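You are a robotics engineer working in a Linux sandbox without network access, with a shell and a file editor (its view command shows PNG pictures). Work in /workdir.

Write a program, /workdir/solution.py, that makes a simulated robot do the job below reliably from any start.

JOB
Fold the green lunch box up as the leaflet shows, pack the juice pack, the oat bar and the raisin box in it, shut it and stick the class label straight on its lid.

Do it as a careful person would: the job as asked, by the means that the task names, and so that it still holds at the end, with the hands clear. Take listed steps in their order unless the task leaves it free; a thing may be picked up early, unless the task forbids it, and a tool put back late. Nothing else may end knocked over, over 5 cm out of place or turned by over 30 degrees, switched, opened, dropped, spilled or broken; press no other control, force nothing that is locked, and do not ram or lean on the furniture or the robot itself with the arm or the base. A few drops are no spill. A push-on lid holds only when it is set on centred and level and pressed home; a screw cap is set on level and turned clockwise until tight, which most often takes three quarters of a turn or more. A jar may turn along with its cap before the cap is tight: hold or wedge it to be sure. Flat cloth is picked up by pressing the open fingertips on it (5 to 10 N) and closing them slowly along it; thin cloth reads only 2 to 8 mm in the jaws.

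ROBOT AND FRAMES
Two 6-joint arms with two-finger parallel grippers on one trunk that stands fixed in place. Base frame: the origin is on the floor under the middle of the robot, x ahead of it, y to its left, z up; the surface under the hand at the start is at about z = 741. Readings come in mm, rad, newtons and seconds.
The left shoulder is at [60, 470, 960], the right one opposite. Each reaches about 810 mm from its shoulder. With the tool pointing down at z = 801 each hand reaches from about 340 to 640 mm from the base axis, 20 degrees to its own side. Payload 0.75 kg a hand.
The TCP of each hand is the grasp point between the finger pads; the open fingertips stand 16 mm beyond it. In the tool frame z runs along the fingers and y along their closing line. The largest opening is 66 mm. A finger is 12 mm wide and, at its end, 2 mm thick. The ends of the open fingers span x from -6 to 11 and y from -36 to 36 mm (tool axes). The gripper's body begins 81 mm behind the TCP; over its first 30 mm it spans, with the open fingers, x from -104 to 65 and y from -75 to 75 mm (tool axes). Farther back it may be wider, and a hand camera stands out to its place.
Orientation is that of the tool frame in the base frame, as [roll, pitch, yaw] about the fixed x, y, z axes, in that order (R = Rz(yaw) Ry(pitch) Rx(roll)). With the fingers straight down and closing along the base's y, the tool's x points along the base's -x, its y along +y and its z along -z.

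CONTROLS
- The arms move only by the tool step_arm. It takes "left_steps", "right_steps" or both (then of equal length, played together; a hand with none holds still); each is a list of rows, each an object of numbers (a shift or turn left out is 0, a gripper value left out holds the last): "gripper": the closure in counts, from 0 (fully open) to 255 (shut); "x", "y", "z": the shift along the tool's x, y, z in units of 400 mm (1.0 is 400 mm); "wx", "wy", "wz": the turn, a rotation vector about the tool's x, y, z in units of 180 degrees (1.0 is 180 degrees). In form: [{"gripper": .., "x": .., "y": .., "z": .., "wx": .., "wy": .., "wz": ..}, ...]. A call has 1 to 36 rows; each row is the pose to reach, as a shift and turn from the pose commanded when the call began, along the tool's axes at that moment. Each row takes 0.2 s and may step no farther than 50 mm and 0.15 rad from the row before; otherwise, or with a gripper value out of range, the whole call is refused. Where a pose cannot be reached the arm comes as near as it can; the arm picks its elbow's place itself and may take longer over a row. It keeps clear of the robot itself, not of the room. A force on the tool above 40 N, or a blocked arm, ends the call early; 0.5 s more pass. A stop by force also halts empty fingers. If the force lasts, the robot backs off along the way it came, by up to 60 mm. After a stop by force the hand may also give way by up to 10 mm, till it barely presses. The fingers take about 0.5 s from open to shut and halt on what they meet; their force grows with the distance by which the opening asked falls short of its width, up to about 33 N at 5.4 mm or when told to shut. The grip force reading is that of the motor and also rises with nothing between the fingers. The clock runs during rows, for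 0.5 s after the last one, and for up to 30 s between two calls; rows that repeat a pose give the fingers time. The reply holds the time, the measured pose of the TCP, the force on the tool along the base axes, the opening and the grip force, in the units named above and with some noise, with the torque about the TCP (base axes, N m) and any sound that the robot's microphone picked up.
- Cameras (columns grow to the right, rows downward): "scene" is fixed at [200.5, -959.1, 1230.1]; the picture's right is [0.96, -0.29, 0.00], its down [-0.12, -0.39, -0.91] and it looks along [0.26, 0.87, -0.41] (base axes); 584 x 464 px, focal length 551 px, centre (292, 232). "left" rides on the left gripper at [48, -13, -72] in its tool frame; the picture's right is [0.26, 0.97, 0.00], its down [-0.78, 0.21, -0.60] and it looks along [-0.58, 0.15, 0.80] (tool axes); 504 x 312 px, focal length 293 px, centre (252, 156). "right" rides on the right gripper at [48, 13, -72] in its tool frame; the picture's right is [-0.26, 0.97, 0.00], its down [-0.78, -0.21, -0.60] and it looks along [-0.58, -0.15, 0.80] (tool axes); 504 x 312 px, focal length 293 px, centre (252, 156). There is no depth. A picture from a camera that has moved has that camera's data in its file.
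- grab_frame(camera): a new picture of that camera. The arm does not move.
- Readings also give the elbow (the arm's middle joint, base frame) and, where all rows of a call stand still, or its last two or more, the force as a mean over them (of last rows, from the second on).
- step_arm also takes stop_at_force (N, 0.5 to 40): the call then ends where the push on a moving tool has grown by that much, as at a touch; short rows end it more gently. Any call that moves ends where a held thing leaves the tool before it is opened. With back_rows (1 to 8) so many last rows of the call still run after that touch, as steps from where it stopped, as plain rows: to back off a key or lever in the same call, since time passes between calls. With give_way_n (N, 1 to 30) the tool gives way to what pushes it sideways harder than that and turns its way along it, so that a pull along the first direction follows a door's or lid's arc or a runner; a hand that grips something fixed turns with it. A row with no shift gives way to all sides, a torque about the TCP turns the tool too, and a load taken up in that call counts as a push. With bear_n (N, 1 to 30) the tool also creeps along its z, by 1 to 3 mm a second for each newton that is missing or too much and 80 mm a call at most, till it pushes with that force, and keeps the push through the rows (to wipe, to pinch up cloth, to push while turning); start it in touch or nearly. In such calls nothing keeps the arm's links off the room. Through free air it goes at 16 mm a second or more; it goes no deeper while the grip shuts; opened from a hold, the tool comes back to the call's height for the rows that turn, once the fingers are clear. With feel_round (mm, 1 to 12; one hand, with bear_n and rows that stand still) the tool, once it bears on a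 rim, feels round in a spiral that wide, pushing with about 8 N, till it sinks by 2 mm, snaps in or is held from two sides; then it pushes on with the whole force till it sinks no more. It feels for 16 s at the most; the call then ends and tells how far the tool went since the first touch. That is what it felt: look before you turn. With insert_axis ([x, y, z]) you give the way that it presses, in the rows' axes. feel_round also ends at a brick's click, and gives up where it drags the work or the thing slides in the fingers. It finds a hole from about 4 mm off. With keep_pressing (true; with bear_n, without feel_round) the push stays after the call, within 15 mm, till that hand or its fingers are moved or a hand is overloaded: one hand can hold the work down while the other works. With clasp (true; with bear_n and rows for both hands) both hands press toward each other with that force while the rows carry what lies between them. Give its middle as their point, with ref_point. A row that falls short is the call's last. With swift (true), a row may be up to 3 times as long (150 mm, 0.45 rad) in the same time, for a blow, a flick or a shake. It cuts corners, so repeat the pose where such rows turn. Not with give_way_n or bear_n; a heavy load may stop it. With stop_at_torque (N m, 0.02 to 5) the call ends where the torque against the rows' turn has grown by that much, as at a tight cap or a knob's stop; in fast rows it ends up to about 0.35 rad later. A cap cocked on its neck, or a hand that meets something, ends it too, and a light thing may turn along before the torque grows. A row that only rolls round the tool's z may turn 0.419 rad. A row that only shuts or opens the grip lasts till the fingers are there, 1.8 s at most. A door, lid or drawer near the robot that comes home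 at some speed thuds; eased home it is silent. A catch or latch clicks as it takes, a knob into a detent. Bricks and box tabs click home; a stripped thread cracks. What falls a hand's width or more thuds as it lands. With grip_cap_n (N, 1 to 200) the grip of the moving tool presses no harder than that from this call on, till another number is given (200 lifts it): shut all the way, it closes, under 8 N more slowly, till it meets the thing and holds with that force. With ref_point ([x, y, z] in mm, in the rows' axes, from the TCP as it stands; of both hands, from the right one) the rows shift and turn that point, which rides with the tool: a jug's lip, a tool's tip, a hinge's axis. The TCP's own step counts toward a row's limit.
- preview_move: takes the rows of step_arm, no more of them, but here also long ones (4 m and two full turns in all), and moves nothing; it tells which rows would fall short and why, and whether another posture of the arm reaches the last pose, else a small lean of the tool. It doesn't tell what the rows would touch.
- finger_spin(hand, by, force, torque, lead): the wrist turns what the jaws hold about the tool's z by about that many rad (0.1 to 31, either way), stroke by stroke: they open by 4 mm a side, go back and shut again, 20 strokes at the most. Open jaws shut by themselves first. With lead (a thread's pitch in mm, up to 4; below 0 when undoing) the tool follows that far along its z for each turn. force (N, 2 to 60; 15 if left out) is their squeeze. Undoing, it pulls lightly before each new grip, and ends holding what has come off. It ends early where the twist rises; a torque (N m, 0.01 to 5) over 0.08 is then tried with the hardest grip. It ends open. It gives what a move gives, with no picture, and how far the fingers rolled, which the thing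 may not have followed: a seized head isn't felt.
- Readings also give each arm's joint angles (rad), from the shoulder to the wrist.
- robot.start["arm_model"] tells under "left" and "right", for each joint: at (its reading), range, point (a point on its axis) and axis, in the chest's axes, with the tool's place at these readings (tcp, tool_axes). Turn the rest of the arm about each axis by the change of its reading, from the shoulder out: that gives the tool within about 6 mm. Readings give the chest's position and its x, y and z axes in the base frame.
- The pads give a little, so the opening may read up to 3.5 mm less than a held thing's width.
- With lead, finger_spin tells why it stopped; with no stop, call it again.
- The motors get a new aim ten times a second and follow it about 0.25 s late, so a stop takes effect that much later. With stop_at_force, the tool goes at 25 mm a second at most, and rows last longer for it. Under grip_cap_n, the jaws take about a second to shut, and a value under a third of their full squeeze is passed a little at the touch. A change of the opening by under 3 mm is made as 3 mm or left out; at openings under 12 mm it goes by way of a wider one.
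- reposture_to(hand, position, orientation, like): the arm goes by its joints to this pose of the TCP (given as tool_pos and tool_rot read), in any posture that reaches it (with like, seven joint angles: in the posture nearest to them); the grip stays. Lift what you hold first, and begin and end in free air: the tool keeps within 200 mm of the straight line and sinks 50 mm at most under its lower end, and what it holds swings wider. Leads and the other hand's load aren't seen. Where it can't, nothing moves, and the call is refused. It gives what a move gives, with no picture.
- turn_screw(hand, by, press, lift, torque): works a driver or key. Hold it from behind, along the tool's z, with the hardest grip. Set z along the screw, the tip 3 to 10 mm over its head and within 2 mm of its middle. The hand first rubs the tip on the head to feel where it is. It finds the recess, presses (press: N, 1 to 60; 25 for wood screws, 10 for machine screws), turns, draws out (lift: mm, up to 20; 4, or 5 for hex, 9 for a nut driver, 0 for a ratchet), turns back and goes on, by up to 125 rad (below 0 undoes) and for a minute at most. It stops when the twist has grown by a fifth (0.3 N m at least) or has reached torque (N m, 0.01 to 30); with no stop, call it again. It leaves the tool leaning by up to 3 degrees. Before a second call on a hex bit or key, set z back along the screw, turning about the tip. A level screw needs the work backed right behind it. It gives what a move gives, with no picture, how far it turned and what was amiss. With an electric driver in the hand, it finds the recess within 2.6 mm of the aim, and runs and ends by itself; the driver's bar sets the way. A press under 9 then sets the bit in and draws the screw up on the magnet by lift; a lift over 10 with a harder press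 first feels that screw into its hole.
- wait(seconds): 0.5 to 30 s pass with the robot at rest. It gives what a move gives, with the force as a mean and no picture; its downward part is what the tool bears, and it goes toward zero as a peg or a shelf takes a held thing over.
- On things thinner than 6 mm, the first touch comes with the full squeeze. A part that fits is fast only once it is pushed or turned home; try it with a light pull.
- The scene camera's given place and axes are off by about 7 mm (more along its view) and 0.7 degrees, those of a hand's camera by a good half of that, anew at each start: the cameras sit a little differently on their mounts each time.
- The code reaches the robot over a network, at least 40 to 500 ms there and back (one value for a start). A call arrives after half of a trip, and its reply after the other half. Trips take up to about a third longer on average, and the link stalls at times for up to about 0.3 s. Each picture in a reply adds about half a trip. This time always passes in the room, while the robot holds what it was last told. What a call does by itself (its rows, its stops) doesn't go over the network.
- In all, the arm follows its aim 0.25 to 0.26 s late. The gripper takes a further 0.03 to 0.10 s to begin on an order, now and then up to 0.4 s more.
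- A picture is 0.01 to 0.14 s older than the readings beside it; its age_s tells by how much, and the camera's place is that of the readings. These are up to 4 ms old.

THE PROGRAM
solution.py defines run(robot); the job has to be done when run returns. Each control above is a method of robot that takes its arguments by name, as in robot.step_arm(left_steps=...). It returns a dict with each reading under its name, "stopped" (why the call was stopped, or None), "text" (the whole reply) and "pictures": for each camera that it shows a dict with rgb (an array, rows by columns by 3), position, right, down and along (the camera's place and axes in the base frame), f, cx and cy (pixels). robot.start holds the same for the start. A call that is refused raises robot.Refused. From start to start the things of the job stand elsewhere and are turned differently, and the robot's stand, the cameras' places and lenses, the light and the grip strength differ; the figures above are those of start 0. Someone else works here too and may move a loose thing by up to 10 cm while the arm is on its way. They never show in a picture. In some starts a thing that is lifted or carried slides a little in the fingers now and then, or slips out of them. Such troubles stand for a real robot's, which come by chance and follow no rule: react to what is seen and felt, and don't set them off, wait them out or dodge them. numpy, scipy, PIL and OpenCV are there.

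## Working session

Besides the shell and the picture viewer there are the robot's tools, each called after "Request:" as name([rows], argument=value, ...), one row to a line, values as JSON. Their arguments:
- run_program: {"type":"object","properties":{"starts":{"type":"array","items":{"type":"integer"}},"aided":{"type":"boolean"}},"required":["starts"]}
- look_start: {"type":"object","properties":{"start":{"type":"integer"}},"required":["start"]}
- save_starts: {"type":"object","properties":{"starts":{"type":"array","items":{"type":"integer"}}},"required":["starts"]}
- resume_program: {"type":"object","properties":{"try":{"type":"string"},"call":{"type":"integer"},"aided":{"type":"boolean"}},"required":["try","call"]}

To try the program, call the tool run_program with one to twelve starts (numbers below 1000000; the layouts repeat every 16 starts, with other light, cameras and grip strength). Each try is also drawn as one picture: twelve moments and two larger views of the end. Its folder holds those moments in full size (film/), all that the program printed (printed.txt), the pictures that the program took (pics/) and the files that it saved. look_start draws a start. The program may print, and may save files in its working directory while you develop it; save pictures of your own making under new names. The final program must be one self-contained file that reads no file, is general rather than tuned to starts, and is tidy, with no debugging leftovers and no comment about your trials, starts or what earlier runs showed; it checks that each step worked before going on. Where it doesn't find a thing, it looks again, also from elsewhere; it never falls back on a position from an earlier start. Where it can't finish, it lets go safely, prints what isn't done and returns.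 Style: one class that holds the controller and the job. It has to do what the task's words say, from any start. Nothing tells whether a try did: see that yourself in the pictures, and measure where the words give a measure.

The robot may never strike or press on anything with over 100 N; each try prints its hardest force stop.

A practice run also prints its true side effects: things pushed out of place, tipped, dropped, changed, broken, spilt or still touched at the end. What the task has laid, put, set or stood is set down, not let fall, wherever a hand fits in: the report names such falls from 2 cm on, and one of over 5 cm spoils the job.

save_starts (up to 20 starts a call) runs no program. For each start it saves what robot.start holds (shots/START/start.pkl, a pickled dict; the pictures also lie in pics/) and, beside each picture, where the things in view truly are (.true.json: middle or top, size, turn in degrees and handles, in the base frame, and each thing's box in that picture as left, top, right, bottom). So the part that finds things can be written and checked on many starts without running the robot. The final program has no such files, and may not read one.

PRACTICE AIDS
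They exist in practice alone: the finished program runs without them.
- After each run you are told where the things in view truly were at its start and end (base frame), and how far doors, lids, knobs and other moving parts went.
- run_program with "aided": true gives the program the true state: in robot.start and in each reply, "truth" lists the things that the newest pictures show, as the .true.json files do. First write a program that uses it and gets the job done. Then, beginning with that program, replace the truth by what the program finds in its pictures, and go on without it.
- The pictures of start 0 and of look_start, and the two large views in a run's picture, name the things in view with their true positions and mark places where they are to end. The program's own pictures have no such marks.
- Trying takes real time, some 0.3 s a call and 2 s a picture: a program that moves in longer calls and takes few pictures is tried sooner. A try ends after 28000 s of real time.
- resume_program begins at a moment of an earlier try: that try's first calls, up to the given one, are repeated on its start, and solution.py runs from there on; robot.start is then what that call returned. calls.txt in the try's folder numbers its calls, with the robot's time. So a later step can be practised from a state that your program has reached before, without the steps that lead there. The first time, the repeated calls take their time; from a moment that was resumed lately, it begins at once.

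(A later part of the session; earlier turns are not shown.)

```bash
cd /workdir; cat dev/src/40_plan.py dev/src/50_survey.py
```

```text
    # ---- Planning ----

    def obstacles(self, hand, without=(), other_posture=None):
        """Points on everything but the box and this arm."""
        other = HANDS[hand == 'left']
        other_arm = self.arm_bodies(other, self.posture(other) if other_posture is None else other_posture, OPEN)
        return self.cloud(self.room_bodies(without) + other_arm + [(self.pedestal, shift(SHOULDER[hand]))])

    def clearance(self, hand, q, opening, points):
        """How far the arm, with what it carries, keeps from the points, the table and itself."""
        bodies = self.arm_bodies(hand, q, opening)
        bodies += [(body, bodies[0][1] @ pose) for body, pose in self.load]
        lowest = min(apply(pose, body.corners)[:, 2].min() for body, pose in bodies)
        return min(lowest - self.state[TABLE], self.gap(bodies, points), self.gap(bodies[4:6], self.cloud(bodies[3:4])) + 5)

    def joint_rows(self, hand, start, goal):
        """Postures from start to goal, near enough to each other to be rows."""
        poses = [self.forward(hand, q) for q in np.linspace(start, goal, 9)]
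        need = max(max(norm(b[:3, 3] - a[:3, 3]) / 34, norm(turn_between(a, b)) / 6.2) for a, b in zip(poses, poses[1:]))
        return np.linspace(start, goal, int(max(8 * need, np.abs(goal - start).max() / 0.25)) + 2)[1:]

    def route(self, hand, goal, opening):
        """A clear way to a posture, through raised postures if need be."""
        start = self.aim[hand] + self.offsets(hand)
        points = np.vstack([self.obstacles(hand), self.cloud(self.box_bodies())])
        ends = [self.clearance(hand, q, opening, points) - 2 for q in (start, goal)]
        for attempt in range(60):
            vias = [q - min(0.15 * attempt, 0.6) * vec(0, 1, 0, 0, 0, 0) + (attempt > 4) * self.random.normal(0, 0.2, 6)
                    for q in (start, goal)]
            if attempt > 4:
                vias = [q + (via - q) * self.random.uniform(0.3, 1.3) for q, via in zip((start, goal), vias)]
            stops = [start] + [np.clip(via, JOINT_LOW, JOINT_HIGH) for via in vias if attempt] + [goal]
            qs = np.vstack([self.joint_rows(hand, a, b) for a, b in zip(stops, stops[1:])])
            if all(self.clearance(hand, qs[i], opening, points) > min(18, ends[0] + 3 * i, ends[1] + 3 * max(len(qs) - 2 - i, 0))
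                   for i in self.random.permutation(len(qs))):
                return qs
        raise Setback('there is no clear way for the arm')

    def travel(self, hand, goal, opening=None):
        """Takes a hand to a true posture and makes it the working hand."""
        if hand != self.hand:
            self.park(self.hand)
        opening = self.opening[hand] if opening is None else opening
        qs = self.route(hand, goal, opening) - self.offsets(hand)
        self.hand = hand
        self.drive(hand, qs, [opening] * len(qs))
        if hand in self.adrift or np.abs(self.read_joints(hand) - qs[-1]).max() > 0.2:
            self.reposture(hand, qs[-1])

    def park(self, hand):
        if np.abs(self.posture(hand) - PARKED).max() > 0.15:
            self.hand = hand
            self.travel(hand, PARKED, OPEN)

    def look(self, target, toward=Z, distance=210.0, insist=4.0, hand=None, roll=None):
        """A hand camera's picture of the target, from as near to the given side as is handy."""
        hand = hand or self.hand
        sides = [unit(toward)] + [vec(cos(a) * cos(e), sin(a) * cos(e), sin(e)) for e in (78, 60, 42) for a in range(0, 360, 30)]
        cameras = np.array([frame(target + distance * side, -side, vec(1, 0.1, 0.01)) @ turn(Z, spin)
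                            for side in sides for spin in range(0, 360, 30)])
        qs = self.inverse(hand, cameras @ inv(MOUNT[hand]), 1)
        cost = norm(qs - self.posture(hand), axis=1) + insist * norm(cameras[:, :3, 2] + unit(toward), axis=1)
        if roll is not None:
            cost += 2 * np.abs(qs[:, 5] - roll)
        points = np.vstack([self.obstacles(hand), self.cloud(self.box_bodies())])
        for i in np.argsort(cost):
            if self.joint_room(qs[i:i + 1]) > 0 and self.clearance(hand, qs[i], OPEN, points) > 22:
                self.travel(hand, qs[i], OPEN)
                return self.snap(hand)
        raise Setback('there is no place to look from')

    @staticmethod
    def at_tip(pose, opening, finger=0):
        """The waypoint that puts the tip of a finger (-1 or 1), or the point between the tips, at a pose."""
        return pose @ shift(-TIP - finger * opening / 2 * Y), opening

    def stroke_is_clear(self, hand, qs, openings, things, panels):
        """The whole hand keeps off the things; all but the fingers keeps off the table and these panels."""
        return all(self.gap(self.arm_bodies(hand, qs[i], openings[i]), things) > 7 and self.clearance(hand, qs[i], None, panels) > 0.5
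                   for i in self.random.permutation(len(qs)))

    def choose(self, make, variants, moving=(), touching=(), margin=0.0):
        """The hand, first posture and variant for a stroke. make(**variant) gives its legs, each a list of waypoints."""
        panels = self.cloud(self.box_bodies(without=moving) or [(self.plate, np.eye(4))])
        options = []
        for rank, variant in enumerate(variants):
            poses, openings = self.course(make(**variant))
            for hand, bend in itertools.product(self.workers, (1, -1)):
                qs = self.inverse(hand, poses, bend)
                room = self.joint_room(qs)
                if room > margin:
                    cost = 0.2 * rank / len(variants) - min(room, 0.25) + 0.01 * norm(qs[0] - self.posture(hand))
                    options.append((cost, hand, qs, openings, variant))
        for _, hand, qs, openings, variant in sorted(options, key=lambda option: option[0]):
            if self.stroke_is_clear(hand, qs, openings, self.obstacles(hand, touching, PARKED), panels):
                return hand, qs[0], variant
        return None

    def begin(self, make, variants, moving=(), touching=(), may_shift=True):
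        """Brings a hand to the start of a stroke, checks that the box is still there, and gives the stroke's legs."""
        for _ in range(8):
            choice = self.choose(make, variants, moving, touching)
            if choice is None:
                if not may_shift:
                    break
                self.make_way(make, variants, moving, touching)
                continue
            hand, q, variant = choice
            planned, opening = make(**variant)['enter'][0]
            self.travel(hand, q, opening)
            self.loosen(1.0, 0.5)
            if not self.observe([self.snap(hand)], scales=(2.5, 1, 1)):
                self.review()
                continue
            self.variant, legs = variant, make(**variant)
            if norm(legs['enter'][0][0][:3, 3] - planned[:3, 3]) < 15:
                return legs
        raise Setback('the hand cannot get at the box')

    def review(self, doubts=(), slide=6.0):
        """Looks what a stroke has done to the box, from more sides if the first look leaves it in doubt."""
        self.loosen(slide)
        views = [self.snap('scene'), self.snap(self.hand)]
        for attempt in range(4):
            if self.observe(views, doubts):
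                return
            toward = apply(turn(Z, self.state[YAW] + 50 * (-1) ** attempt), vec(0, -0.5, 1))
            hand_view = self.look(apply(self.footing(), vec(0, 20, 30)), toward, 260)
            views = [self.snap('scene'), hand_view]
        raise Setback('the box cannot be made out')

    def course(self, legs):
        """The poses and openings of a whole stroke, in coarse steps."""
        waypoints = sum(legs.values(), [])
        return self.rows(waypoints[:1] + waypoints, swing=12)

    def placed(self, place):
        """The estimate with the box at another place (x, y, yaw)."""
        state = self.state.copy()
        state[PLACE] = place
        return state

    def elbow_room(self, places):
        """For each place, how far the box would keep from the other things, and its floor from the table's edge."""
        own = apply(inv(self.footing()), self.cloud(self.box_bodies()))[::5]
        others = cKDTree(self.cloud(self.room_bodies()))
        room = []
        for place in places:
            footing = self.footing(self.placed(place))
            inside = apply(inv(self.table) @ footing, self.panels['floor'].body.corners)[:, 0].min()
            room.append(min(others.query(apply(footing, own), distance_upper_bound=40)[0].min(), inside))
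        return np.array(room)

    def make_way(self, make, variants, moving, touching):
        """Shifts the box to the nearest place where the stroke can be made."""
        state, here = self.state, self.state[PLACE]
        handles = self.handles()
        steps = corners(*[np.arange(-240, 241, 30)] * 2, np.arange(-180, 180, 15) if handles else (0,))
        moves = np.array([self.footing(self.placed(here + step)) for step in steps]) @ inv(self.footing())
        room = np.full(len(steps), -1.0)
        for variant in variants:
            poses = moves[:, None] @ np.array(self.course(make(**variant))[0])
            for hand, bend in itertools.product(self.workers, (1, -1)):
                room = np.maximum(room, self.joint_room(self.inverse(hand, poses, bend)))
        cost = norm(steps * (1, 1, 2), axis=1) - 800 * np.minimum(room, 0.25)
        least = min(self.elbow_room([here])[0] - 3, 22)
        for i in np.argsort(cost):
            places = here + np.outer(spread(0, 1, 20 / (1 + norm(steps[i] * (1, 1, 3)))), steps[i])
            if room[i] < 0.08 or self.elbow_room(places[-1:])[0] < least or self.elbow_room(places).min() < least:
                continue
            self.state = self.placed(places[-1])
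            possible = self.choose(make, variants, moving, touching, 0.08)
            self.state = state
            if possible and any(self.slide(places[:1 + len(places) // parts], handles) for parts in (1, 2)):
                return
        raise Setback('there is no room to turn the box')

    # ---- Finding the things ----

    def wake(self):
        """Raises both hands; this also tells exactly what pose they are commanded to."""
        for hand in HANDS:
            self.reposture(hand, self.read_joints(hand) - vec(0, 0.15, 0, 0, 0, 0))

    def find_blank(self):
        view = self.snap('scene')
        _, _, sizes, middles = cv2.connectedComponentsWithStats(np.uint8(view.vote > 0))
        self.state[:3] = self.on_level(view, middles[1 + sizes[1:, 4].argmax()], self.state[TABLE])
        self.state = self.search([view], self.state, 200, np.arange(0, 360, 10))
        return self.observe([view])

    def calibrate(self, hand):
        """Looks at the blank from many postures, which shows the arm's joint offsets."""
        home = bearing(SHOULDER[hand] - self.state[:3])
        for spot, side, rise, distance, roll in (((0, 50), 0, 65, 330, 0), ((-120, 0), 70, 45, 200, -1.2), ((-90, 140), 160, 65, 180, -2.6),
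                                                 ((110, 110), 0, 80, 170, -2.6), ((130, -50), -90, 45, 180, 0), ((-110, -80), -70, 45, 170, 1.4),
                                                 ((120, 60), 90, 70, 170, 2.6), ((-120, 70), 0, 50, 170, 1.2)):
            toward = vec(cos(home + side) * cos(rise), sin(home + side) * cos(rise), sin(rise))
            view = self.look(apply(self.footing(), vec(*spot, 0)), toward, distance, hand=hand, roll=roll)
            self.observe([view], scales=(8, 5, 2.5, 1, 1))
```

```bash
cd /workdir; cat dev/src/60_fold.py; cat dev/harness.py; cat dev/build.py; cat dev/last_test.py; cat dev/o.sh
```

```text
    # ---- Folding ----

    def across(self, name, along=0.0, flip=1, pitch=0.0, base=None):
        """Gives a maker of waypoints in the plane across a crease.

        Its point is (outward, upward) from the crease, and its lean is the direction from the
        fingertips to the wrist, counted like the crease's angle. Pitch leans the hand along the crease.
        """
        panel = self.panels[name]
        base = self.panel_poses()[panel.parent] if base is None else base
        plane = np.array([panel.out, Z])

        def waypoint(point, lean, opening, finger=0):
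            back = polar(1, lean) @ plane
            origin = panel.pivot + along * panel.axis + point @ plane + 4.9 * abs(sin(pitch)) * back
            pose = frame(origin, -back * cos(pitch) - panel.axis * sin(pitch), flip * polar(1, lean + 90) @ plane)
            return self.at_tip(base @ pose, opening, finger * flip)
        return waypoint

    def carried_by(self, name):
        return [key for key, panel in self.panels.items() if self.panels[name].index in panel.chain]

    @staticmethod
    def spring_back(peak):
        """The angle that a crease keeps of the largest that it was bent to."""
        return 0.58 * peak - 7

    def pinch_legs(self, name, tilt, dip, squeeze=4.2, **place):
        at = self.across(name, base=self.footing(), **place)
        length, angle = self.panels[name].length, max(self.angle(name), 0)
        slant = min(angle + dip, 16)
        lean = 90 + angle - slant
        heel = vec(-4.6, CARD / 2)
        span = length * (cos(slant) - 0.06 * sin(slant)) - heel[0]
        wide = min(span + 4, OPEN)
        return dict(enter=[at(heel + polar(height, lean), lean, wide, INNER) for height in (75, 6 + length * sin(slant))],
                    touch=[at(heel + polar(1, lean), lean, wide, INNER)],
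                    press=[at(heel, lean, wide, INNER)],
                    lift=[at(heel, a, span - squeeze - 3.3 * ((a - lean + 15) // 22), INNER)
                          for a in (lean, lean, *spread(lean, 90 + tilt, 7.6))],
                    leave=[at(heel + (0, 3), 85 + tilt, span - 4, INNER), at(heel + (0, 6), 110, wide, INNER),
                           at(heel + (15, 0) + polar(80, 110), 110, OPEN, INNER)])

    def pinch(self, name, alongs, enough=19):
        """Bends a flat panel up: one finger pins the card behind the crease, the other lifts the edge."""
        for dip in (2.4, 2.0, 2.8, 1.5, 2.4, 3.3, 1.0, 2.0):
            if self.angle(name) > enough:
                return
            variants = choices(tilt=(50, 40), dip=(dip,), along=alongs, pitch=(0, 12, -12), flip=(1, -1))
            legs = self.begin(partial(self.pinch_legs, name), variants, self.carried_by(name))
            push = 22 if self.angle(name) < 5 else 16
            self.move(legs['enter'], stride=15)
            self.settle(legs['enter'][-1], 1.2)
            with contextlib.suppress(Setback):
                self.move(legs['touch'], stride=4)
                self.move(legs['press'], dwell=2, push=push)
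                self.move(legs['lift'], swing=8, push=0.7 * push)
            self.move(legs['leave'])
            self.state = self.bent({name: self.angle(name) + 20})
            self.review([([name], 0, 50)])
        raise Setback(f'the {name} does not come off the table')

    def holds_card(self):
        if not 1.0 < self.width() < 4.2:
            raise Setback('the card is not in the fingers')

    def grip_legs(self, name, edge, heading, flip, poses, slacks=(), axis=None, depth=17.0, opening=30.0):
        """Takes a panel by its faces at a point of its edge, with the wrist toward heading, and leads it through poses.

        With slack, the hand stays behind the panel by that angle about the axis, and only the outer fingertip pushes it.
        """
        grip = frame(vec(*edge, CARD / 2), -vec(*polar(1, heading), 0), flip * Z)
        first = poses[0] @ grip
        first[:3, 3] = apply(self.panel_poses()[name], grip[:3, 3])
        aside = first @ shift(-flip * np.clip((first[2, 3] - self.state[TABLE] - 12) / 2, 5, opening / 2) * Y)
        reach = min(depth, (aside[2, 3] - self.state[TABLE] - 4) / max(-first[2, 2], 0.01))
        grip = grip @ shift(depth * Z)
        axis = self.panels[name].axis if axis is None else axis
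        back = shift(-CARD / 2 * Z) @ grip
        lead = [self.at_tip(pose @ turn(axis, -slack, back[:3, 3]) @ back, 4 + depth * sin(min(slack, 90)) + slack / 15, OUTER * flip)
                if slack else self.at_tip(pose @ grip, 0) for pose, slack in itertools.zip_longest(poses, slacks)]
        return dict(enter=[self.at_tip(aside @ shift(ahead * Z), wide, OUTER * flip)
                           for ahead, wide in ((-50, opening + 20), (-12, opening), (reach, opening))],
                    grip=[self.at_tip(blend(first @ shift(reach * Z), poses[0] @ grip, 0.7), 9), lead[0]],
                    lead=lead[1:],
                    leave=[self.at_tip(poses[-1] @ grip @ shift(-out * Z), wide)
                           for out, wide in ((0, 12), (0, 24), (depth + 12, 24), (depth + 55, OPEN))])

    def lead(self, legs):
        self.move(legs['enter'], stride=12)
        self.move(legs['grip'], stride=8, dwell=2)
        self.move(legs['lead'])
        self.move(legs['leave'])

    def handles(self):
        """The raised panels by which the box can be led: name, point of the edge, heading, angle."""
        found = []
        if self.angle('front') > 16:
            angles = [self.angle('front')] if self.angle('front') > 50 else (90, 65, 40)
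            found += [('front', (x, -112.7), -90 + lean, angle) for lean in (0, 25, -25) for angle in angles for x in (35, -35)]
        return found

    def slide_legs(self, places, handle, flip):
        name, edge, heading, angle = handle
        poses = [self.pose_of(name, {name: a}) for a in spread(max(self.angle(name), 39), angle, 6)]
        poses += [self.footing(self.placed(place)) @ inv(self.footing()) @ poses[-1] for place in places]
        return self.grip_legs(name, edge, heading, flip, poses)

    def drag_legs(self, places, spin):
        spots = [apply(self.footing(self.placed(place)), vec(0, 45, CARD)) for place in places]
        poses = [frame(spot, -Z, vec(*polar(1, spin), 0)) for spot in spots]
        return dict(enter=[self.at_tip(shift(height * Z) @ poses[0], OPEN) for height in (80, 8, 1)],
                    lead=[self.at_tip(pose, OPEN) for pose in poses], leave=[self.at_tip(shift(90 * Z) @ poses[-1], OPEN)])

    def slide(self, places, handles):
        """Slides the box along places, by a raised panel or else under the fingertips. False if no hand can."""
        if handles:
            make, variants = partial(self.slide_legs, places), choices(handle=handles, flip=(1, -1))
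        else:
            make, variants = partial(self.drag_legs, places), choices(spin=self.state[YAW] + vec(0, 180))
        if not self.choose(make, variants, self.panels):
            return False
        legs = self.begin(make, variants, self.panels, may_shift=False)
        if handles:
            self.lead(legs)
            doubts = [([self.variant['handle'][0]], 10, 100)]
        else:
            self.move(legs['enter'], stride=15)
            self.move(legs['lead'][:1], push=8)
            self.move(legs['lead'], stride=15, push=8)
            self.move(legs['lead'][-1:])
            self.move(legs['leave'])
            doubts = []
        self.state = self.placed(places[-1])
        self.review(doubts, slide=12)
        return True

    def wall_legs(self, name, side, peak, flip, lean=0):
        x, ear = SIDES[side], f'{side} back ear'
        rest = self.spring_back(peak) + 4
        if name == 'front':
            over = [(140, 0), (154, 20), (peak, 60), (peak, 60)]
            angles, slacks = through((max(self.angle(name), 38), 0), *over, *over[::-1], (rest, 0)).T
            return self.grip_legs(name, (35 * x, -112.7), -90 + x * lean, flip, [self.pose_of(name, {name: a}) for a in angles], slacks)
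        start = max(self.angle(name) + 3, 18)
        keys = (start, max(self.angle(ear), 64 - 1.2 * start)), (90, 5), *[(peak, -12)] * 3, (rest, 5)
        return self.grip_legs(ear, (133 * x, 102), 90 - x * lean, flip, [self.pose_of(ear, {name: a, ear: e}) for a, e in through(*keys)], depth=22)

    def raise_wall(self, name, variants):
        """Takes a wall by its faces and bends it so far over that it springs back to nearly upright."""
        self.lead(self.begin(partial(self.wall_legs, name), variants, self.carried_by(name)))
        self.state = self.bent({name: self.spring_back(self.variant['peak'])})
        self.review([([name], 0, 100)], slide=12)

    def pose_of(self, name, angles):
        return self.panel_poses(self.bent(angles))[name]

    def ear_legs(self, name, peak, flip, lean, tilt=6):
        """While the ear is turned, the far end of its wall is pressed on the table, so that the box does not turn along."""
        panel = self.panels[name]
        x, y = panel.out[0], self.panels[panel.parent].out[1]
        footing = self.footing()
        keys = (self.angle(name), 0), (90, tilt / 2), *[(peak, tilt)] * 2, (90, tilt / 2), (self.spring_back(peak) + 3, 0)
        poses = [footing @ turn(-x * Y, heel, vec(100 * x, 0, 0)) @ inv(footing) @ self.pose_of(name, {name: angle})
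                 for angle, heel in through(*keys)]
        edge = np.interp(lean, (0, 40), (131, 145)) * x, np.interp(lean, (0, 40), (103.5, 95.5)) * y
        return self.grip_legs(name, edge, y * (90 - x * lean), flip, poses, depth=20)

    def fold_ear(self, name, variants):
        self.lead(self.begin(partial(self.ear_legs, name), variants, [name]))
        self.state = self.bent({name: self.spring_back(self.variant['peak'])})
        self.review([([name], 0, 110)], slide=15)

    def side_legs(self, side, flip, pitch, y, curl=140):
        """Curls a side wall up by its edge, changes over to one fingertip on its back and pushes it down inside."""
        names = [f'{side} {part}' for part in ('outer', 'top', 'inner')]
        x, inner = SIDES[side], names[-1]
        keys = through((66, 4, 4, 0), (88, 17, 15, 0), (85, curl - 102, 17, 0), (85, 56, 24, 165 - curl), (85, 60, 35, 100))
        legs = self.grip_legs(inner, (221 * x, y), 90 - x * (90 + pitch), flip,
                              [self.pose_of(inner, dict(zip(names, key))) for key in keys], keys[:, 3], depth=22)
        at = self.across(names[0], -x * y, flip, x * pitch, self.footing())

        def pushing(slope, out, lean, opening=None):
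            tip = vec(-3, 62.5) + polar(out, 180 + slope)
            return at(tip, lean, opening or 4 - tip[0], INNER)

        del legs['leave']
        legs['swap'] = [pushing(0, 38, 78, 5), pushing(2, 38, 104, 5), pushing(7, 38, 104, OPEN), pushing(12, 38, 78, OPEN)]
        legs['push'] = [pushing(22, 42, 84), pushing(38, 44, 90), pushing(55, 45, 90)]
        legs['squeeze'] = [at(vec(-3.4, 18), 90, 0)]
        legs['leave'] = [at(vec(-3.4, height), 90, 36) for height in (18, 110)]
        return legs

    def heel_legs(self, side, by, peak, flip, lean=0):
        """Heels the tray over on the crease of a side wall, by the front wall or its ear, so that the table bends the crease."""
        x, outer, ear = SIDES[side], self.panels[f'{side} outer'], f'{side} front ear'
        name, edge = ('front', (60 * x, -112.7)) if by == 'wall' else (ear, (125 * x, -107))
        footing = self.footing()
        now = self.angle('front'), self.angle(ear)
        keys = (*now, 0, 0), (90, 90, 0, 0), (90, 90, 12, 2), (90, 90, peak, 2), (90, 90, peak, 2), (90, 90, 0, 0), (*now, 0, 0)
        poses = [shift(-sink * Z) @ footing @ turn(-outer.axis, heel, outer.pivot) @ inv(footing) @ self.pose_of(name, {'front': wall, ear: e})
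                 for wall, e, heel, sink in through(*keys)]
        return self.grip_legs(name, edge, -90 - x * lean, flip, poses, depth=32)

    def crease_legs(self, side, peak, **place):
        """Takes a side wall so deep that the fingers span its two upper creases, and bends the lowest one alone."""
        at = self.across(f'{side} outer', **place)
        angle = self.angle(f'{side} outer')
        lean = max(angle + 3, 28)
        rest = self.spring_back(peak) + 2

        def under(depth, gap):
            return at(polar(123, angle) - polar(depth, lean) - polar(gap, lean + 90), lean, OPEN, OUTER)

        def holding(angle, opening=0, radius=45):
            return at(polar(radius, angle), angle, opening)

        return dict(enter=[under(-45, 8), under(-8, 14), under(78, np.clip(angle - 15, 5, 14))],
                    grip=[holding(lean + 7, 6), holding(lean + 7)],
                    lead=[holding(a) for a, in through([lean + 7], [peak], [peak], [rest])],
                    leave=[holding(rest, 14), holding(rest, 36), holding(rest, 36, 135), holding(rest, OPEN, 175)])

    def top_legs(self, side, peak, **place):
        """Takes a side wall with the fingertips on its narrow top, and bends the middle crease alone."""
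        at = self.across(f'{side} outer', **place)
        outer, top = self.angle(f'{side} outer'), self.angle(f'{side} top')
        rest = self.spring_back(peak)

        def holding(outer, top, opening=0, out=1.5):
            return at(polar(58, outer) + polar(out, outer + top), outer + top, opening)

        return dict(enter=[holding(outer, top, 50, 110), holding(outer, top, 40, 75), holding(outer, top, 30)],
                    grip=[holding(outer, top, 8), holding(outer, top)],
                    lead=[holding(*angles) for angles in through((outer, top), (72, 20), (70, peak), (70, peak), (outer, rest))],
                    leave=[holding(outer, rest, 14), holding(outer, rest, 36), holding(outer, rest, 40, 80), holding(outer, rest, OPEN, 115)])

    def lid_legs(self, side, peak, flip, lean):
        """Takes the lid by a wing and leans it forward, which sets the back wall upright and bends the lid's crease."""
        x, wing = SIDES[side], f'{side} wing'
        keys = (80, self.angle('lid') + 4), (90, 10), *[(92, peak)] * 2, (80, max(self.spring_back(peak) - 4, 0))
        poses = [self.pose_of(wing, {'back': back, 'lid': lid}) for back, lid in through(*keys)]
        return self.grip_legs(wing, (125 * x, 199), 90 - x * lean, flip, poses, depth=24)


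import builtins,pickle,base64,zlib,time,traceback
np.set_printoptions(precision=1,suppress=True,linewidth=220)
MOCK=None
_out=open('out.txt','w')
def print(*a): builtins.print(*a,file=_out,flush=True)
TN={'front':'front wall','back':'back wall','lid':'lid','flap':'tuck flap'}
for _s in SIDES:
    TN.update({f'{_s} front ear':f'{_s} front ear',f'{_s} back ear':f'{_s} back ear',f'{_s} outer':f'{_s} outer wall',f'{_s} top':f'{_s} wall top',f'{_s} inner':f'{_s} inner wall',f'{_s} wing':f'{_s} lid wing'})
def abbr(n): return ''.join(w[0] for w in n.split()) if ' ' in n else n[:2]
class Spy:
    def __init__(s,r): s.r=r; s.start=r.start; s.Refused=r.Refused; s.n=0; s.truth={}; s.new={}; s.note(r.start); s.log=[]
    def note(s,L):
        s.new={t['name'].replace('green lunch box ',''):t for t in L.get('truth') or []}; s.truth.update(s.new)
    def __getattr__(s,name):
        def call(**k):
            L=getattr(s.r,name)(**k); s.n+=1; s.note(L)
            if name!='grab_frame':
                extra=[l for l in L['text'].split('\n') if not l.startswith(('left_','right_','t:','chest','left joints','right joints','stops so far'))]
                if extra: print('  !',s.n,' '.join(extra).split(';')[0][:110])
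            return L
        return call
KEEP=('aim','adrift','push','variant','command','friction','opening','hand','things','casts','state','covariance','load','workers','table','memory')
class Dev(LunchBoxJob):
    verbose=0; cheat=False
    def __init__(s,robot):
        super().__init__(Spy(robot)); s.obs=[]; s.pics={}; s.ck={}
        if CKPT:
            d=pickle.loads(zlib.decompress(base64.b85decode(CKPT))); s.robot.n=d.pop('n'); s.robot.truth=d.pop('truth'); s.__dict__.update(d)
    def mark(s,name):
        s.ck[name]=pickle.dumps(dict({k:getattr(s,k) for k in KEEP if hasattr(s,k)},n=s.robot.n,truth=s.robot.truth)); print('== MARK',name,s.robot.n,'t',s.reply['t'],'cpu',round(time.process_time()))
    def prepare(s,cam,pic):
        v=super().prepare(cam,pic); v.n=s.robot.n
        s.pics[v.n,cam]=dict(pic={k:x for k,x in pic.items() if k!='rgb'},reply={k:x for k,x in s.reply.items() if k not in('pictures','truth','text','arm_model')},truth=s.robot.new,state=s.state.copy())
        return v
    def brief(s,T=None):
        T=s.robot.new if T is None else T; b=T.get('green lunch box'); o=''
        if b: o='d%s %.1f t%s '%(apply(inv(s.footing()),vec(*b['centre'])-1.5*Z),wrap(b['yaw']-s.state[YAW]),b['tilt'])
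        return o+' '.join('%s=%.0f'%(abbr(n),T[t]['now']) for n,t in TN.items() if t in T and abs(T[t]['now']-s.angle(n))>1.5)
    def observe(s,views,doubts=(),*a,**k):
        s.obs.append(dict(views=[(v.n,v.camera) for v in views],doubts=doubts,a=a,k=k,state=s.state.copy(),cov=s.covariance.copy(),things=pickle.dumps({n:(t.body.corners,t.pose) for n,t in s.things.items()}),casts={c:[np.median(x,0)] if x else [] for c,x in s.casts.items()},truth=dict(s.robot.truth)))
        old=s.state.copy(); ok=super().observe(views,doubts,*a,**k); T={}
        for v in views: T.update(s.pics[v.n,v.camera]['truth'])
        s.obs[-1].update(after=s.state.copy(),seen=T,ok=ok)
        print('obs%d'%(len(s.obs)-1),views[-1].n,''.join(v.camera[0] for v in views),'ok' if ok else 'FAIL','%d/%d'%s.quality[::-1],'mv %.0f %.0f'%(norm((s.state-old)[:2]),(s.state-old)[YAW]),' '.join('%s:%.0f'%(abbr(n) if n!='floor' else 'tip',s.angle(n)) for n,p in s.panels.items() if abs(s.state-old)[p.index]>2),'|',s.brief(T))
        if s.cheat:
            for n,t in TN.items():
                if t in T and abs(T[t]['now']-s.angle(n))>3: s.state[s.panels[n].index]=T[t]['now']
        return ok
    def move(s,w,*a,**k):
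        try: super().move(w,*a,**k)
        finally:
            if s.verbose:
                R=s.footing()[:3,:3]
                print('  mv',s.robot.n,'err',(apply(s.tool(),TIP)-apply(w[-1][0],TIP))@R,'F',(np.array(s.reply[s.hand+'_contact_force'])@R).round(),'w %.0f/%.1f %.0f'%(w[-1][1],s.width(),s.reply[s.hand+'_gripper_force']),s.brief())
    def slide(s,places,h):
        r=super().slide(places,h)
        if r: print('slid',places[-1]-places[0],'to',places[-1],s.variant)
        return r
    def begin(s,make,*a,**k):
        L=super().begin(make,*a,**k); print('begin',s.robot.n,getattr(make,'func',make).__name__,[x for x in getattr(make,'args',[]) if isinstance(x,str)],s.hand,*s.variant.values()); return L
    def why(s,make,variants,moving=(),hand='left',chart=True):
        R=np.arange(260,661,50); A=np.arange(-180,180,10); M=np.full((len(R),len(A)),-1.); PP=s.panel_poses()
        for v in variants:
            poses,_=s.course(make(**v)); B=[(b,p) for p in poses for b in [s.lens[hand]]+s.gripper]
            g={n:s.gap(B,apply(PP[n],s.panels[n].body.cloud)) for n in s.panels if n not in moving}; g['table']=min(apply(p,b.corners)[:,2].min() for b,p in B)-s.state[TABLE]
            bad={n:round(x) for n,x in g.items() if x<1}
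            if bad: print(*v.values(),bad); continue
            mv=np.array([[s.footing(s.placed((60+r,SHOULDER[hand][1],a))) for a in A] for r in R])@inv(s.footing())
            for b in(1,-1): M=np.maximum(M,s.joint_room(s.inverse(hand,mv[:,:,None]@np.array(poses),b)))
        d=s.state[:3]-SHOULDER[hand]; print('    -180     -90      0        90   now r %.0f yaw %.0f'%(norm(d[:2]),wrap(s.state[YAW]-bearing(d))))
        for r,m in zip(R,M):
            if chart and m.max()>0: print(r,''.join('#' if x>.15 else '+' if x>0 else '.' for x in m))
    def true_things(s):
        T=s.robot.truth
        for n,(size,_) in FOOD.items():
            if n in T: s.things[n]=SimpleNamespace(body=solid(corners(*np.outer(size,(-.5,.5)))),pose=shift(T[n]['centre'])@turn(Z,T[n]['yaw']))
        if 'class label' in T:
            t=T['class label']; s.things['feeder']=SimpleNamespace(body=solid(corners((-60,60),(-42,102),(-75,2))),pose=shift(t['centre'])@turn(Z,t['yaw']))
    def true_table(s,i):
        cx,cy,n,d=((346,-134,-7,135),(406,114,31,279),(318,360,54,147),(354,-8,14,157),(355,-97,-1,120),(324,430,55,105),(297,25,12,164),(347,133,12,133),(309,389,52,226),(340,28,14,145),(195,639,54,136),(377,-28,4,115),(413,209,15,194),(417,-10,0,219),(506,25,-13,119),(372,-6,12,211))[i%16]
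        s.table=shift(vec(cx,cy,s.state[TABLE]))@turn(Z,n)@shift(-d*X)
        s.things['leaflet']=SimpleNamespace(body=solid(np.vstack([corners((485,600),(-350,350),(0,)),corners((580,600),(-350,350),(200,))]),20),pose=s.table)
    def angles(s,cam='scene'):
        s.snap(cam); T=s.robot.truth; print('   now',' '.join('%s=%.0f'%(abbr(n),T[t]['now']) for n,t in TN.items() if t in T and abs(T[t]['now'])>2))
def run(robot):
    j=Dev(robot)
    try: test(j)
    except Exception as e: print(*['%s:%d'%(f.name,f.lineno) for f in traceback.extract_tb(e.__traceback__)][1:],repr(e))
    finally:
        j.mark('end'); pickle.dump(dict(obs=j.obs,pics=j.pics,ck=j.ck),open('log.pkl','wb'))
# usage: build.py [try mark] < test.py
import sys,glob,pickle,base64,zlib
src=''.join(open(f).read() for f in sorted(glob.glob('/workdir/dev/src/*.py')))
ck=''
if len(sys.argv)>2:
    d=glob.glob(f'/workdir/runs/{sys.argv[1]}*')[0]; b=pickle.load(open(d+'/log.pkl','rb'))['ck'][sys.argv[2]]
    ck=base64.b85encode(zlib.compress(b)).decode(); print('resume',d.split('/')[-1],pickle.loads(b)['n'])
t=sys.stdin.read(); open('/workdir/dev/last_test.py','w').write(t)
s=src+'\nCKPT=%r\n'%ck+open('/workdir/dev/harness.py').read()+t
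compile(s,'s','exec'); open('/workdir/solution.py','w').write(s)
def st(j,tag,side='left',cam=True):
    j.snap('scene')
    if cam: j.snap(j.hand)
    T=j.robot.truth; b=T['green lunch box']
    print(tag,j.robot.n,'w%.1f'%j.width(),'box',apply(inv(j.footing()),vec(*b['centre']))[:2].round(),round(wrap(b['yaw']-j.state[YAW])),b['tilt'],*['%s=%.1f'%(abbr(n),T[TN[n]]['now']) for n in TN if n in('front','back') or side in n and 'wing' not in n],(np.array(j.reply[j.hand+'_contact_force'])@j.footing()[:3,:3]).round())
def crease(j,side,V):
    mk=partial(j.crease_legs,side); mo=j.carried_by(side+' outer')
    if MOCK: j.why(mk,V,mo)
    L=j.begin(mk,V,mo)
    j.move(L['enter'],stride=12); st(j,'enter',side); j.move(L['grip'],stride=8,dwell=2); st(j,'grip',side)
    k=int(np.argmax([apply(inv(j.footing()),p[:3,3])[0]*-SIDES[side] for p,_ in L['lead']]))
    for a,b in ((0,k-4),(k-4,k-2),(k-2,k+1),(k+1,99)): j.move(L['lead'][a:b]); st(j,'lead',side)
    j.move(L['leave']); j.state=j.bent({side+' outer':j.spring_back(j.variant['peak'])}); j.review([([side+' outer'],10,80)],slide=12); j.angles()
def roll(j,side,V):
    mk=partial(j.side_legs,side); mo=j.carried_by(side+' outer')
    if MOCK: j.why(mk,V,mo)
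    L=j.begin(mk,V,mo); j.mark('ready')
    j.move(L['enter'],stride=12); j.move(L['grip'],stride=8,dwell=2); st(j,'grip',side)
    k=sum(w==0 for _,w in L['lead'])
    for tag,way,o in [('curl',L['lead'][:k],{}),('slack',L['lead'][k:k+5],dict(swing=4)),('slack',L['lead'][k+5:],{}),('swap',L['swap'],dict(stride=6))]+[('push',[w],dict(stride=6)) for w in L['push']]+[('squeeze',L['squeeze'],dict(stride=8,dwell=3))]:
        mv(j,way,**o); st(j,tag,side,cam=False)
    j.mark("squeezed")
    for i in range(8):
        if j.width()<10: break
        j.reply=j.robot.wait(seconds=5); st(j,'wait',side,cam=False)
    j.mark('closed')
    if 7<j.width()<10: pump(j,side,4)
    mv(j,L['leave']); st(j,'left',side)
def setfront(j,a):
    V=choices(handle=[('front',(x,-112.7),-90+l,a) for l in (0,25,-25) for x in (35,-35)],flip=(1,-1))
    j.lead(j.begin(partial(j.slide_legs,[]),V,j.panels)); j.state=j.bent({'front':a}); j.review([(['front'],50,95)]); j.angles()
def mv(j,way,**o):
    for _ in range(6):
        try: return j.move(way,**o)
        except Slipped: pass
def top(j,side,V):
    mk=partial(j.top_legs,side); mo=j.carried_by(side+' outer')
    if MOCK: j.why(mk,V,mo)
    L=j.begin(mk,V,mo)
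    j.move(L['enter'],stride=12); st(j,'enter',side); j.move(L['grip'],stride=8,dwell=2); st(j,'grip',side)
    k=int(np.argmax([apply(inv(j.footing()),p[:3,3])[0]*-SIDES[side] for p,_ in L['lead']]))
    for a,b in ((0,k+1),(k+1,99)): j.move(L['lead'][a:b]); st(j,'lead',side)
    j.move(L['leave']); j.state=j.bent({side+' top':j.spring_back(j.variant['peak'])}); j.review([([side+' outer'],10,80),([side+' top'],10,80)],slide=12); j.angles()
def pump(j,side,n,y=-6):
    V=j.variant; x=SIDES[side]
    def at(p,l,w,f=0): return j.across(side+' outer',-x*V['y'],V['flip'],x*V['pitch'],j.footing())(vec(*p),l,w,f)
    for i in range(n):
        mv(j,[at((-5,18),90,14)],dwell=1); st(j,'ease',side,cam=False)
        mv(j,[at((-3,18),90,0)],dwell=2)
        mv(j,[at((-3,18),102,0)],swing=0.7,dwell=10,push=14); st(j,'lean',side,cam=False)
        mv(j,[at((-5,18),102,18)],dwell=1)
def test(j):
    j.cheat=True; j.state=j.bent({'back':68})
    roll(j,'left',choices(pitch=(22,),flip=(-1,1),y=(0,)))
#!/bin/bash
# o.sh [pattern-to-drop] : out.txt of the latest run(s)
n=$(ls /workdir/runs | sort | tail -1 | cut -d_ -f1)
for d in /workdir/runs/${n}_*; do echo "# $(basename $d)"; grep -Ev "${1:-^obs.* ok }" $d/out.txt | cut -c1-${W:-230}; done
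```

```bash
cd /workdir; ls runs | tail -8; ls runs/056*/ runs/056*/film; ls runs/056*/pics | tail -40 | tr '\n' ' '; cat runs/056*/out.txt | cut -c1-200; cat runs/055*/out.txt | cut -c1-200
```

```text
049_start12
050_start12
051_start12
052_start12
053_start12
054_start12
055_start12
056_start12
runs/056_start12/:
calls.txt
film
film.png
log.pkl
out.txt
pics
printed.txt
solution.py

runs/056_start12/film:
00_328s.png
01_366s.png
02_387s.png
03_400s.png
04_407s.png
05_415s.png
06_421s.png
07_433s.png
08_445s.png
09_457s.png
10_470s.png
11_472s.png
239_scene.json 239_scene.png 240_left.json 240_left.png 242_scene.json 242_scene.png 244_scene.json 244_scene.png 246_scene.json 246_scene.png 248_scene.json 248_scene.png 250_scene.json 250_scene.png 252_scene.json 252_scene.png 254_scene.json 254_scene.png 256_scene.json 256_scene.png 258_scene.json 258_scene.png 260_scene.json 260_scene.png 262_scene.json 262_scene.png 264_scene.json 264_scene.png 266_scene.json 266_scene.png 268_scene.json 268_scene.png 270_scene.json 270_scene.png 272_scene.json 272_scene.png 274_scene.json 274_scene.png 275_left.json 275_left.png obs0 199 l ok 58/62 mv 1 -0  | d[-4.2  0.9 -0.7] 0.3 t0 
begin 199 side_legs ['left'] left 22 -1 0
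== MARK ready 199 t 391.2 cpu 1
grip 203 w1.8 box [-5.  1.] 0 0 fr=77.4 ba=67.7 lfe=82.2 lbe=78.3 lo=66.0 lt=3.8 li=3.6 [ 0. -0. -7.]
curl 205 w1.8 box [-6.  0.] 0 0 fr=76.5 ba=66.6 lfe=91.2 lbe=92.1 lo=90.7 lt=20.0 li=28.4 [-6. -5.  2.]
slack 207 w15.8 box [-4.  1.] 0 0 fr=76.4 ba=66.6 lfe=99.7 lbe=98.4 lo=92.5 lt=37.6 li=27.5 [-5. -4.  6.]
slack 209 w33.0 box [-2.  2.] 0 0 fr=76.4 ba=66.5 lfe=101.9 lbe=104.0 lo=93.0 lt=57.6 li=28.9 [ 4.  5. -0.]
swap 211 w66.0 box [ 0. -5.] 1 0 fr=76.3 ba=65.5 lfe=88.2 lbe=89.6 lo=86.0 lt=64.2 li=36.5 [ 4.  5. -0.]
push 213 w46.0 box [-6. -6.] 1 0 fr=76.3 ba=65.7 lfe=92.5 lbe=94.9 lo=89.5 lt=55.9 li=57.7 [-3. -3.  3.]
push 215 w42.0 box [-6. -6.] 1 0 fr=76.3 ba=65.7 lfe=94.3 lbe=95.5 lo=90.8 lt=48.8 li=78.8 [-3. -5.  5.]
push 217 w32.8 box [-4. -4.] 1 0 fr=76.3 ba=65.5 lfe=91.8 lbe=92.4 lo=90.2 lt=39.7 li=100.8 [-2. -5. 16.]
squeeze 219 w29.0 box [-4. -4.] 1 0 fr=76.3 ba=65.7 lfe=89.2 lbe=89.1 lo=89.1 lt=34.1 li=110.4 [-0. -9. 29.]
== MARK squeezed 219 t 421.0 cpu 1
wait 221 w29.0 box [-4. -4.] 1 0 fr=76.3 ba=66.1 lfe=89.2 lbe=89.1 lo=89.2 lt=33.8 li=110.6 [-1. -8. 27.]
wait 223 w29.0 box [-4. -4.] 1 0 fr=76.3 ba=66.6 lfe=89.3 lbe=89.1 lo=89.2 lt=33.8 li=110.5 [-1. -8. 27.]
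wait 225 w29.0 box [-4. -4.] 1 0 fr=76.3 ba=67.1 lfe=89.3 lbe=89.1 lo=89.2 lt=33.8 li=110.4 [-0. -7. 26.]
wait 227 w29.2 box [-3. -4.] 1 0 fr=76.3 ba=67.6 lfe=89.3 lbe=89.1 lo=89.2 lt=33.7 li=110.3 [-2. -7. 27.]
wait 229 w29.5 box [-3. -4.] 1 0 fr=76.3 ba=67.7 lfe=89.3 lbe=89.1 lo=89.3 lt=32.3 li=111.0 [-2. -8. 29.]
wait 231 w29.5 box [-3. -3.] 1 0 fr=76.3 ba=67.7 lfe=89.3 lbe=89.1 lo=89.2 lt=32.1 li=111.2 [-2. -7. 25.]
wait 233 w29.5 box [-3. -3.] 0 0 fr=76.3 ba=67.7 lfe=89.3 lbe=89.2 lo=89.3 lt=31.8 li=111.3 [-2. -6. 25.]
wait 235 w29.5 box [-3. -3.] 0 0 fr=76.3 ba=67.7 lfe=89.3 lbe=89.1 lo=89.2 lt=31.9 li=111.3 [-2. -7. 24.]
== MARK closed 235 t 469.4 cpu 2
left 238 w35.8 box [-28. -48.] -12 46 fr=75.0 ba=67.5 lfe=88.9 lbe=88.6 lo=88.1 lt=36.0 li=96.0 [ 0.  0. -5.]
== MARK end 238 t 471.5 cpu 2
   now fr=62 ba=53 lfe=81 lbe=77 lo=57 lw=-10
obs0 172 l ok 29/30 mv 1 -0  | d[-2.2  0.4 -0.7] 0.6 t0 fr=62 lo=57 lt=1
begin 172 slide_legs [] left ('front', (-35, -112.7), -65, np.float64(63.713289672750896)) 1
obs1 178 sl ok 117/123 mv 1 0  | d[-4.   1.4 -0.7] 0.4 t0 lo=57 lt=1
slid [ 0.  0. 15.] to [370.3 105.3 256.5] {'handle': ('front', (-35, -112.7), -65, np.float64(63.713289672750896)), 'flip': 1}
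obs2 180 l ok 64/68 mv 1 -0  | d[-4.4  1.7 -0.8] 0.5 t0 lt=1
begin 180 lid_legs [] left left 12 1 20
obs3 186 sl ok 149/155 mv 4 3 lo:54 | d[-4.1  0.2 -0.8] 0.0 t0 lo=52 lt=1
   now fr=64 ba=70 lfe=81 lbe=77 lo=52 lw=-10
obs4 190 l ok 30/32 mv 1 -0  | d[-3.4  0.3 -0.8] 0.1 t0 lo=52 lt=1
begin 190 slide_legs [] left ('front', (-35, -112.7), -90, 86) 1
obs5 196 sl ok 125/130 mv 3 0 fr:78 | d[-3.4  0.3 -0.8] 0.0 t0 lo=52 lt=1
   now fr=78 ba=68 lfe=81 lbe=77 lo=52 lw=-10
== MARK set 197 t 385.6 cpu 4
obs6 199 l ok 62/67 mv 1 -0  | d[-4.   0.8 -0.7] 0.2 t0 
begin 199 side_legs ['left'] left 22 -1 0
== MARK ready 199 t 391.1 cpu 5
grip 203 w1.8 box [-5.  2.] 0 0 fr=77.4 ba=67.6 lfe=82.3 lbe=78.4 lo=66.1 lt=3.9 li=3.7 [-1.  0. -6.]
curl 205 w1.8 box [-6.  0.] 0 0 fr=76.5 ba=66.6 lfe=90.7 lbe=91.8 lo=90.6 lt=19.7 li=29.1 [-6. -5.  2.]
slack 207 w13.0 box [-5.  1.] 0 0 fr=76.4 ba=66.6 lfe=96.7 lbe=96.9 lo=91.8 lt=37.8 li=30.0 [-6. -4.  6.]
slack 209 w26.8 box [-3.  2.] 0 0 fr=76.4 ba=66.6 lfe=99.5 lbe=101.7 lo=92.4 lt=54.3 li=32.6 [ 4.  6. -2.]
swap 211 w62.0 box [-9. -3.] 1 0 fr=76.4 ba=66.0 lfe=90.2 lbe=93.8 lo=87.7 lt=64.1 li=33.7 [ 7.  6. -2.]
push 213 w55.0 box [-10.  -3.] 0 0 fr=76.4 ba=66.2 lfe=94.5 lbe=97.6 lo=89.9 lt=60.2 li=41.9 [4. 3. 3.]
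push 215 w50.2 box [-8.  2.] -1 0 fr=73.8 ba=66.0 lfe=138.9 lbe=119.7 lo=99.7 lt=54.3 li=31.2 [ 3. -1. 30.]
push 217 w42.2 box [-8.  2.] -1 0 fr=65.5 ba=61.9 lfe=148.5 lbe=141.9 lo=107.1 lt=49.1 li=28.1 [ 3. -3. 34.]
push 219 w31.5 box [-8.  2.] -1 0 fr=48.6 ba=47.9 lfe=158.5 lbe=157.0 lo=120.0 lt=41.1 li=23.4 [ 6. -4. 35.]
squeeze 221 w4.8 box [-8.  2.] -1 0 fr=33.8 ba=32.7 lfe=149.3 lbe=147.7 lo=128.0 lt=50.1 li=19.8 [13.  3. 19.]
== MARK squeezed 221 t 418.5 cpu 6
== MARK closed 221 t 418.5 cpu 6
ease 223 w12.8 box [-19.   2.] -1 0 fr=31.4 ba=30.1 lfe=148.9 lbe=147.5 lo=130.8 lt=51.0 li=19.4 [ 2. -5. 26.]
lean 226 w0.0 box [-29.  -0.] -1 0 fr=6.4 ba=4.4 lfe=143.5 lbe=142.8 lo=141.5 lt=60.1 li=10.0 [ 5.  3. 27.]
ease 229 w13.5 box [-42.  -4.] -1 0 fr=3.9 ba=3.2 lfe=114.1 lbe=86.4 lo=142.0 lt=55.2 li=13.9 [ 3. -2. 15.]
lean 232 w0.0 box [-46.  -2.] -1 0 fr=0.0 ba=0.3 lfe=88.9 lbe=86.3 lo=143.4 lt=80.4 li=-16.6 [ 3.  6. 26.]
ease 235 w14.2 box [-54.  -3.] -1 0 fr=1.2 ba=1.3 lfe=88.7 lbe=86.2 lo=142.5 lt=72.0 li=-5.6 [ 2. -1. 12.]
lean 238 w0.0 box [-50.  -2.] -1 0 fr=0.5 ba=1.5 lfe=88.6 lbe=86.1 lo=142.7 lt=80.0 li=-14.7 [ 3.  3. 24.]
ease 241 w14.0 box [-58.  -5.] -1 0 fr=2.1 ba=1.7 lfe=88.6 lbe=86.1 lo=141.9 lt=71.8 li=-3.9 [ 2. -1. 11.]
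lean 244 w0.0 box [-60.  -5.] -1 0 fr=7.6 ba=4.7 lfe=88.6 lbe=86.1 lo=140.3 lt=79.1 li=-8.8 [-2. -1. 21.]
left 248 w36.5 box [-81.  -7.] -2 7 fr=15.5 ba=10.2 lfe=66.6 lbe=80.7 lo=110.1 lt=44.9 li=3.0 [-0.  1. -5.]
== MARK end 248 t 464.6 cpu 6
```

View /workdir/runs/003_start11/pics/139_right.png

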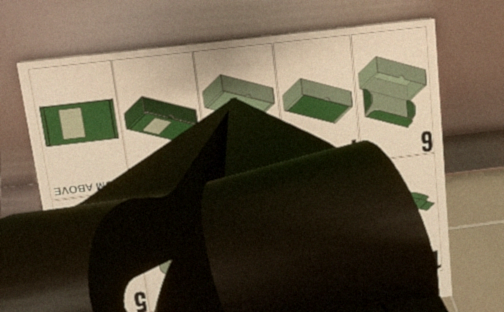

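```bash
cd /workdir; [ -f /tmp/t.py ] || sed '/^def test/,$d' dev/last_test.py > /tmp/t.py; cat dev/mock.py; cat /tmp/t.py - > /tmp/a.py <<'E'
def test(j):
    j.cheat=True; j.state=j.bent({'back':68})
    V=choices(side=('left','right'),peak=(40,),flip=(1,-1),lean=(20,0,40))
    j.lead(j.begin(j.lid_legs,V,j.carried_by('back'))); j.state=j.bent({'back':74,'lid':16}); j.review([(['back'],55,90),(['lid'],0,40)]); j.angles()
    j.mark('lid')
    roll(j,'left',choices(pitch=(22,28),flip=(-1,1),y=(4,)))
E
python dev/build.py 055 set < /tmp/a.py; python dev/mock.py 12; cat out.txt | cut -c1-200 | head -40
```

```text
# mock.py start... : runs solution.py's test on a kinematic stand-in (no physics, predictions are believed)
import sys,os,pickle,glob,json,time
os.makedirs('/tmp/mock',exist_ok=True); os.chdir('/tmp/mock')
def one(i):
    G={}; exec(compile(open('/workdir/solution.py').read(),'/workdir/solution.py','exec'),G); globals().update({k:v for k,v in G.items() if k not in('print','__builtins__')})
    J=G['LunchBoxJob']; T={}
    for f in glob.glob(f'/workdir/shots/{i%16}/pics/*.true.json'):
        for t in json.load(open(f))['things']: T[t['name']]=t
    class R:
        class Refused(Exception): pass
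        def __init__(s):
            s.start=pickle.load(open(f'/workdir/shots/{i%16}/start.pkl','rb')); s.start['truth']=list(T.values()); s.L=dict(s.start,text='t:',truth=[]); j=J(s); s.cmd=j.command; s.q=j.aim; s.pics=0
        def put(s,h):
            P=s.cmd[h]; s.L=dict(s.L,**{h+'_tool_pos':list(P[:3,3]),h+'_tool_rot':list(Rotation.from_matrix(P[:3,:3]).as_euler('xyz')),h+'_joint angles':np.insert(s.q[h]*JOINT_SIGN[h],2,0)}); return s.L
        def goto(s,h,P,near):
            s.cmd[h]=P; s.q[h]=min((J.inverse(h,[P],b)[0] for b in(1,-1)),key=lambda q:norm(q-near))
        def reposture_to(s,hand,position,orientation,like):
            P=shift(position);P[:3,:3]=Rotation.from_euler('xyz',orientation).as_matrix(); s.goto(hand,P,np.delete(like,2)*JOINT_SIGN[hand]); return s.put(hand)
        def step_arm(s,**k):
            for h in HANDS:
                B=s.cmd[h]
                for r in k.get(h+'_steps',[]):
                    P=B@shift(400*vec(r['x'],r['y'],r['z']))@turn(180*vec(r['wx'],r['wy'],r['wz']))
                    if max(norm(P[:3,3]-s.cmd[h][:3,3])/50,norm(turn_between(P,s.cmd[h]))/8.59)>1+2*k.get('swift',0): raise s.Refused('row too long')
                    s.goto(h,P,s.q[h]); s.L['t']=round(s.L['t']+.2,1); s.L[h+'_gripper_width']=max(s.min_w,66*(1-r['gripper']/255))
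                s.put(h)
            return s.L
        min_w=2.2
        def wait(s,**k): return s.L
        def grab_frame(s,camera): s.pics+=1; return dict(pictures=s.start['pictures'])
    def observe(s,views,*a,**k):
        s.quality=(1,1)
        if not hasattr(s,'got') and not G['CKPT']: b=T['green lunch box']; s.state[:3]=vec(*b['centre'])-1.5*Z; s.state[YAW]=b['yaw']; s.got=1
        return True
    J.observe=observe; prep=J.prepare; cache={}
    J.prepare=lambda s,c,p: cache.get(c) or cache.setdefault(c,prep(s,c,p))
    r=R(); G['MOCK']=r
    if G['CKPT']:
        d=pickle.loads(zlib.decompress(base64.b85decode(G['CKPT']))); r.cmd=d['command']; r.q=d['aim']
        for h in HANDS: r.put(h)
        r.start=dict(r.L)
    t=time.time(); G['run'](r); o=open('out.txt').read().split('\n')
    print('START',i,'cpu',round(time.time()-t),'pics',r.pics); print('\n'.join(l for l in o if os.environ.get('V') or not l.startswith(('obs','  mv'))))
for i in sys.argv[1:]: one(int(i))
resume 055_start12 197
START 12 cpu 1 pics 17
begin 199 lid_legs [] left left 40 1 40
   now fr=78 ba=68 lfe=81 lbe=77 lo=52 lw=-10
== MARK lid 206 t 15.8 cpu 1
    -180     -90      0        90   now r 482 yaw -51
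260 ###+..............++################
310 ###+.............++#################
360 .##+............++#############.....
410 ...+....++.....+############+.......
460 ......++#++++..+###++.++++#.........
510 .......#####+++++...................
560 ........#####+......................
610 .........##+........................
begin 208 side_legs ['left'] left 22 -1 4
== MARK ready 208 t 19.0 cpu 2
grip 212 w2.2 box [-3.  0.] 0 0 fr=77.9 ba=68.5 lfe=81.3 lbe=77.1 lo=52.5 lt=1.0 li=0.8 [-0.  1. -0.]
curl 214 w2.2 box [-3.  0.] 0 0 fr=77.9 ba=68.5 lfe=81.3 lbe=77.1 lo=52.5 lt=1.0 li=0.8 [-0.  1. -0.]
slack 216 w15.0 box [-3.  0.] 0 0 fr=77.9 ba=68.5 lfe=81.3 lbe=77.1 lo=52.5 lt=1.0 li=0.8 [-0.  1. -0.]
slack 218 w32.7 box [-3.  0.] 0 0 fr=77.9 ba=68.5 lfe=81.3 lbe=77.1 lo=52.5 lt=1.0 li=0.8 [-0.  1. -0.]
swap 220 w66.0 box [-3.  0.] 0 0 fr=77.9 ba=68.5 lfe=81.3 lbe=77.1 lo=52.5 lt=1.0 li=0.8 [-0.  1. -0.]
push 222 w45.9 box [-3.  0.] 0 0 fr=77.9 ba=68.5 lfe=81.3 lbe=77.1 lo=52.5 lt=1.0 li=0.8 [-0.  1. -0.]
push 224 w41.7 box [-3.  0.] 0 0 fr=77.9 ba=68.5 lfe=81.3 lbe=77.1 lo=52.5 lt=1.0 li=0.8 [-0.  1. -0.]
push 226 w32.8 box [-3.  0.] 0 0 fr=77.9 ba=68.5 lfe=81.3 lbe=77.1 lo=52.5 lt=1.0 li=0.8 [-0.  1. -0.]
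squeeze 228 w2.2 box [-3.  0.] 0 0 fr=77.9 ba=68.5 lfe=81.3 lbe=77.1 lo=52.5 lt=1.0 li=0.8 [-0.  1. -0.]
== MARK squeezed 228 t 36.4 cpu 2
== MARK closed 228 t 36.4 cpu 2
left 231 w36.0 box [-3.  0.] 0 0 fr=77.9 ba=68.5 lfe=81.3 lbe=77.1 lo=52.5 lt=1.0 li=0.8 [-0.  1. -0.]
== MARK end 231 t 37.4 cpu 2
cat: out.txt: No such file or directory
```

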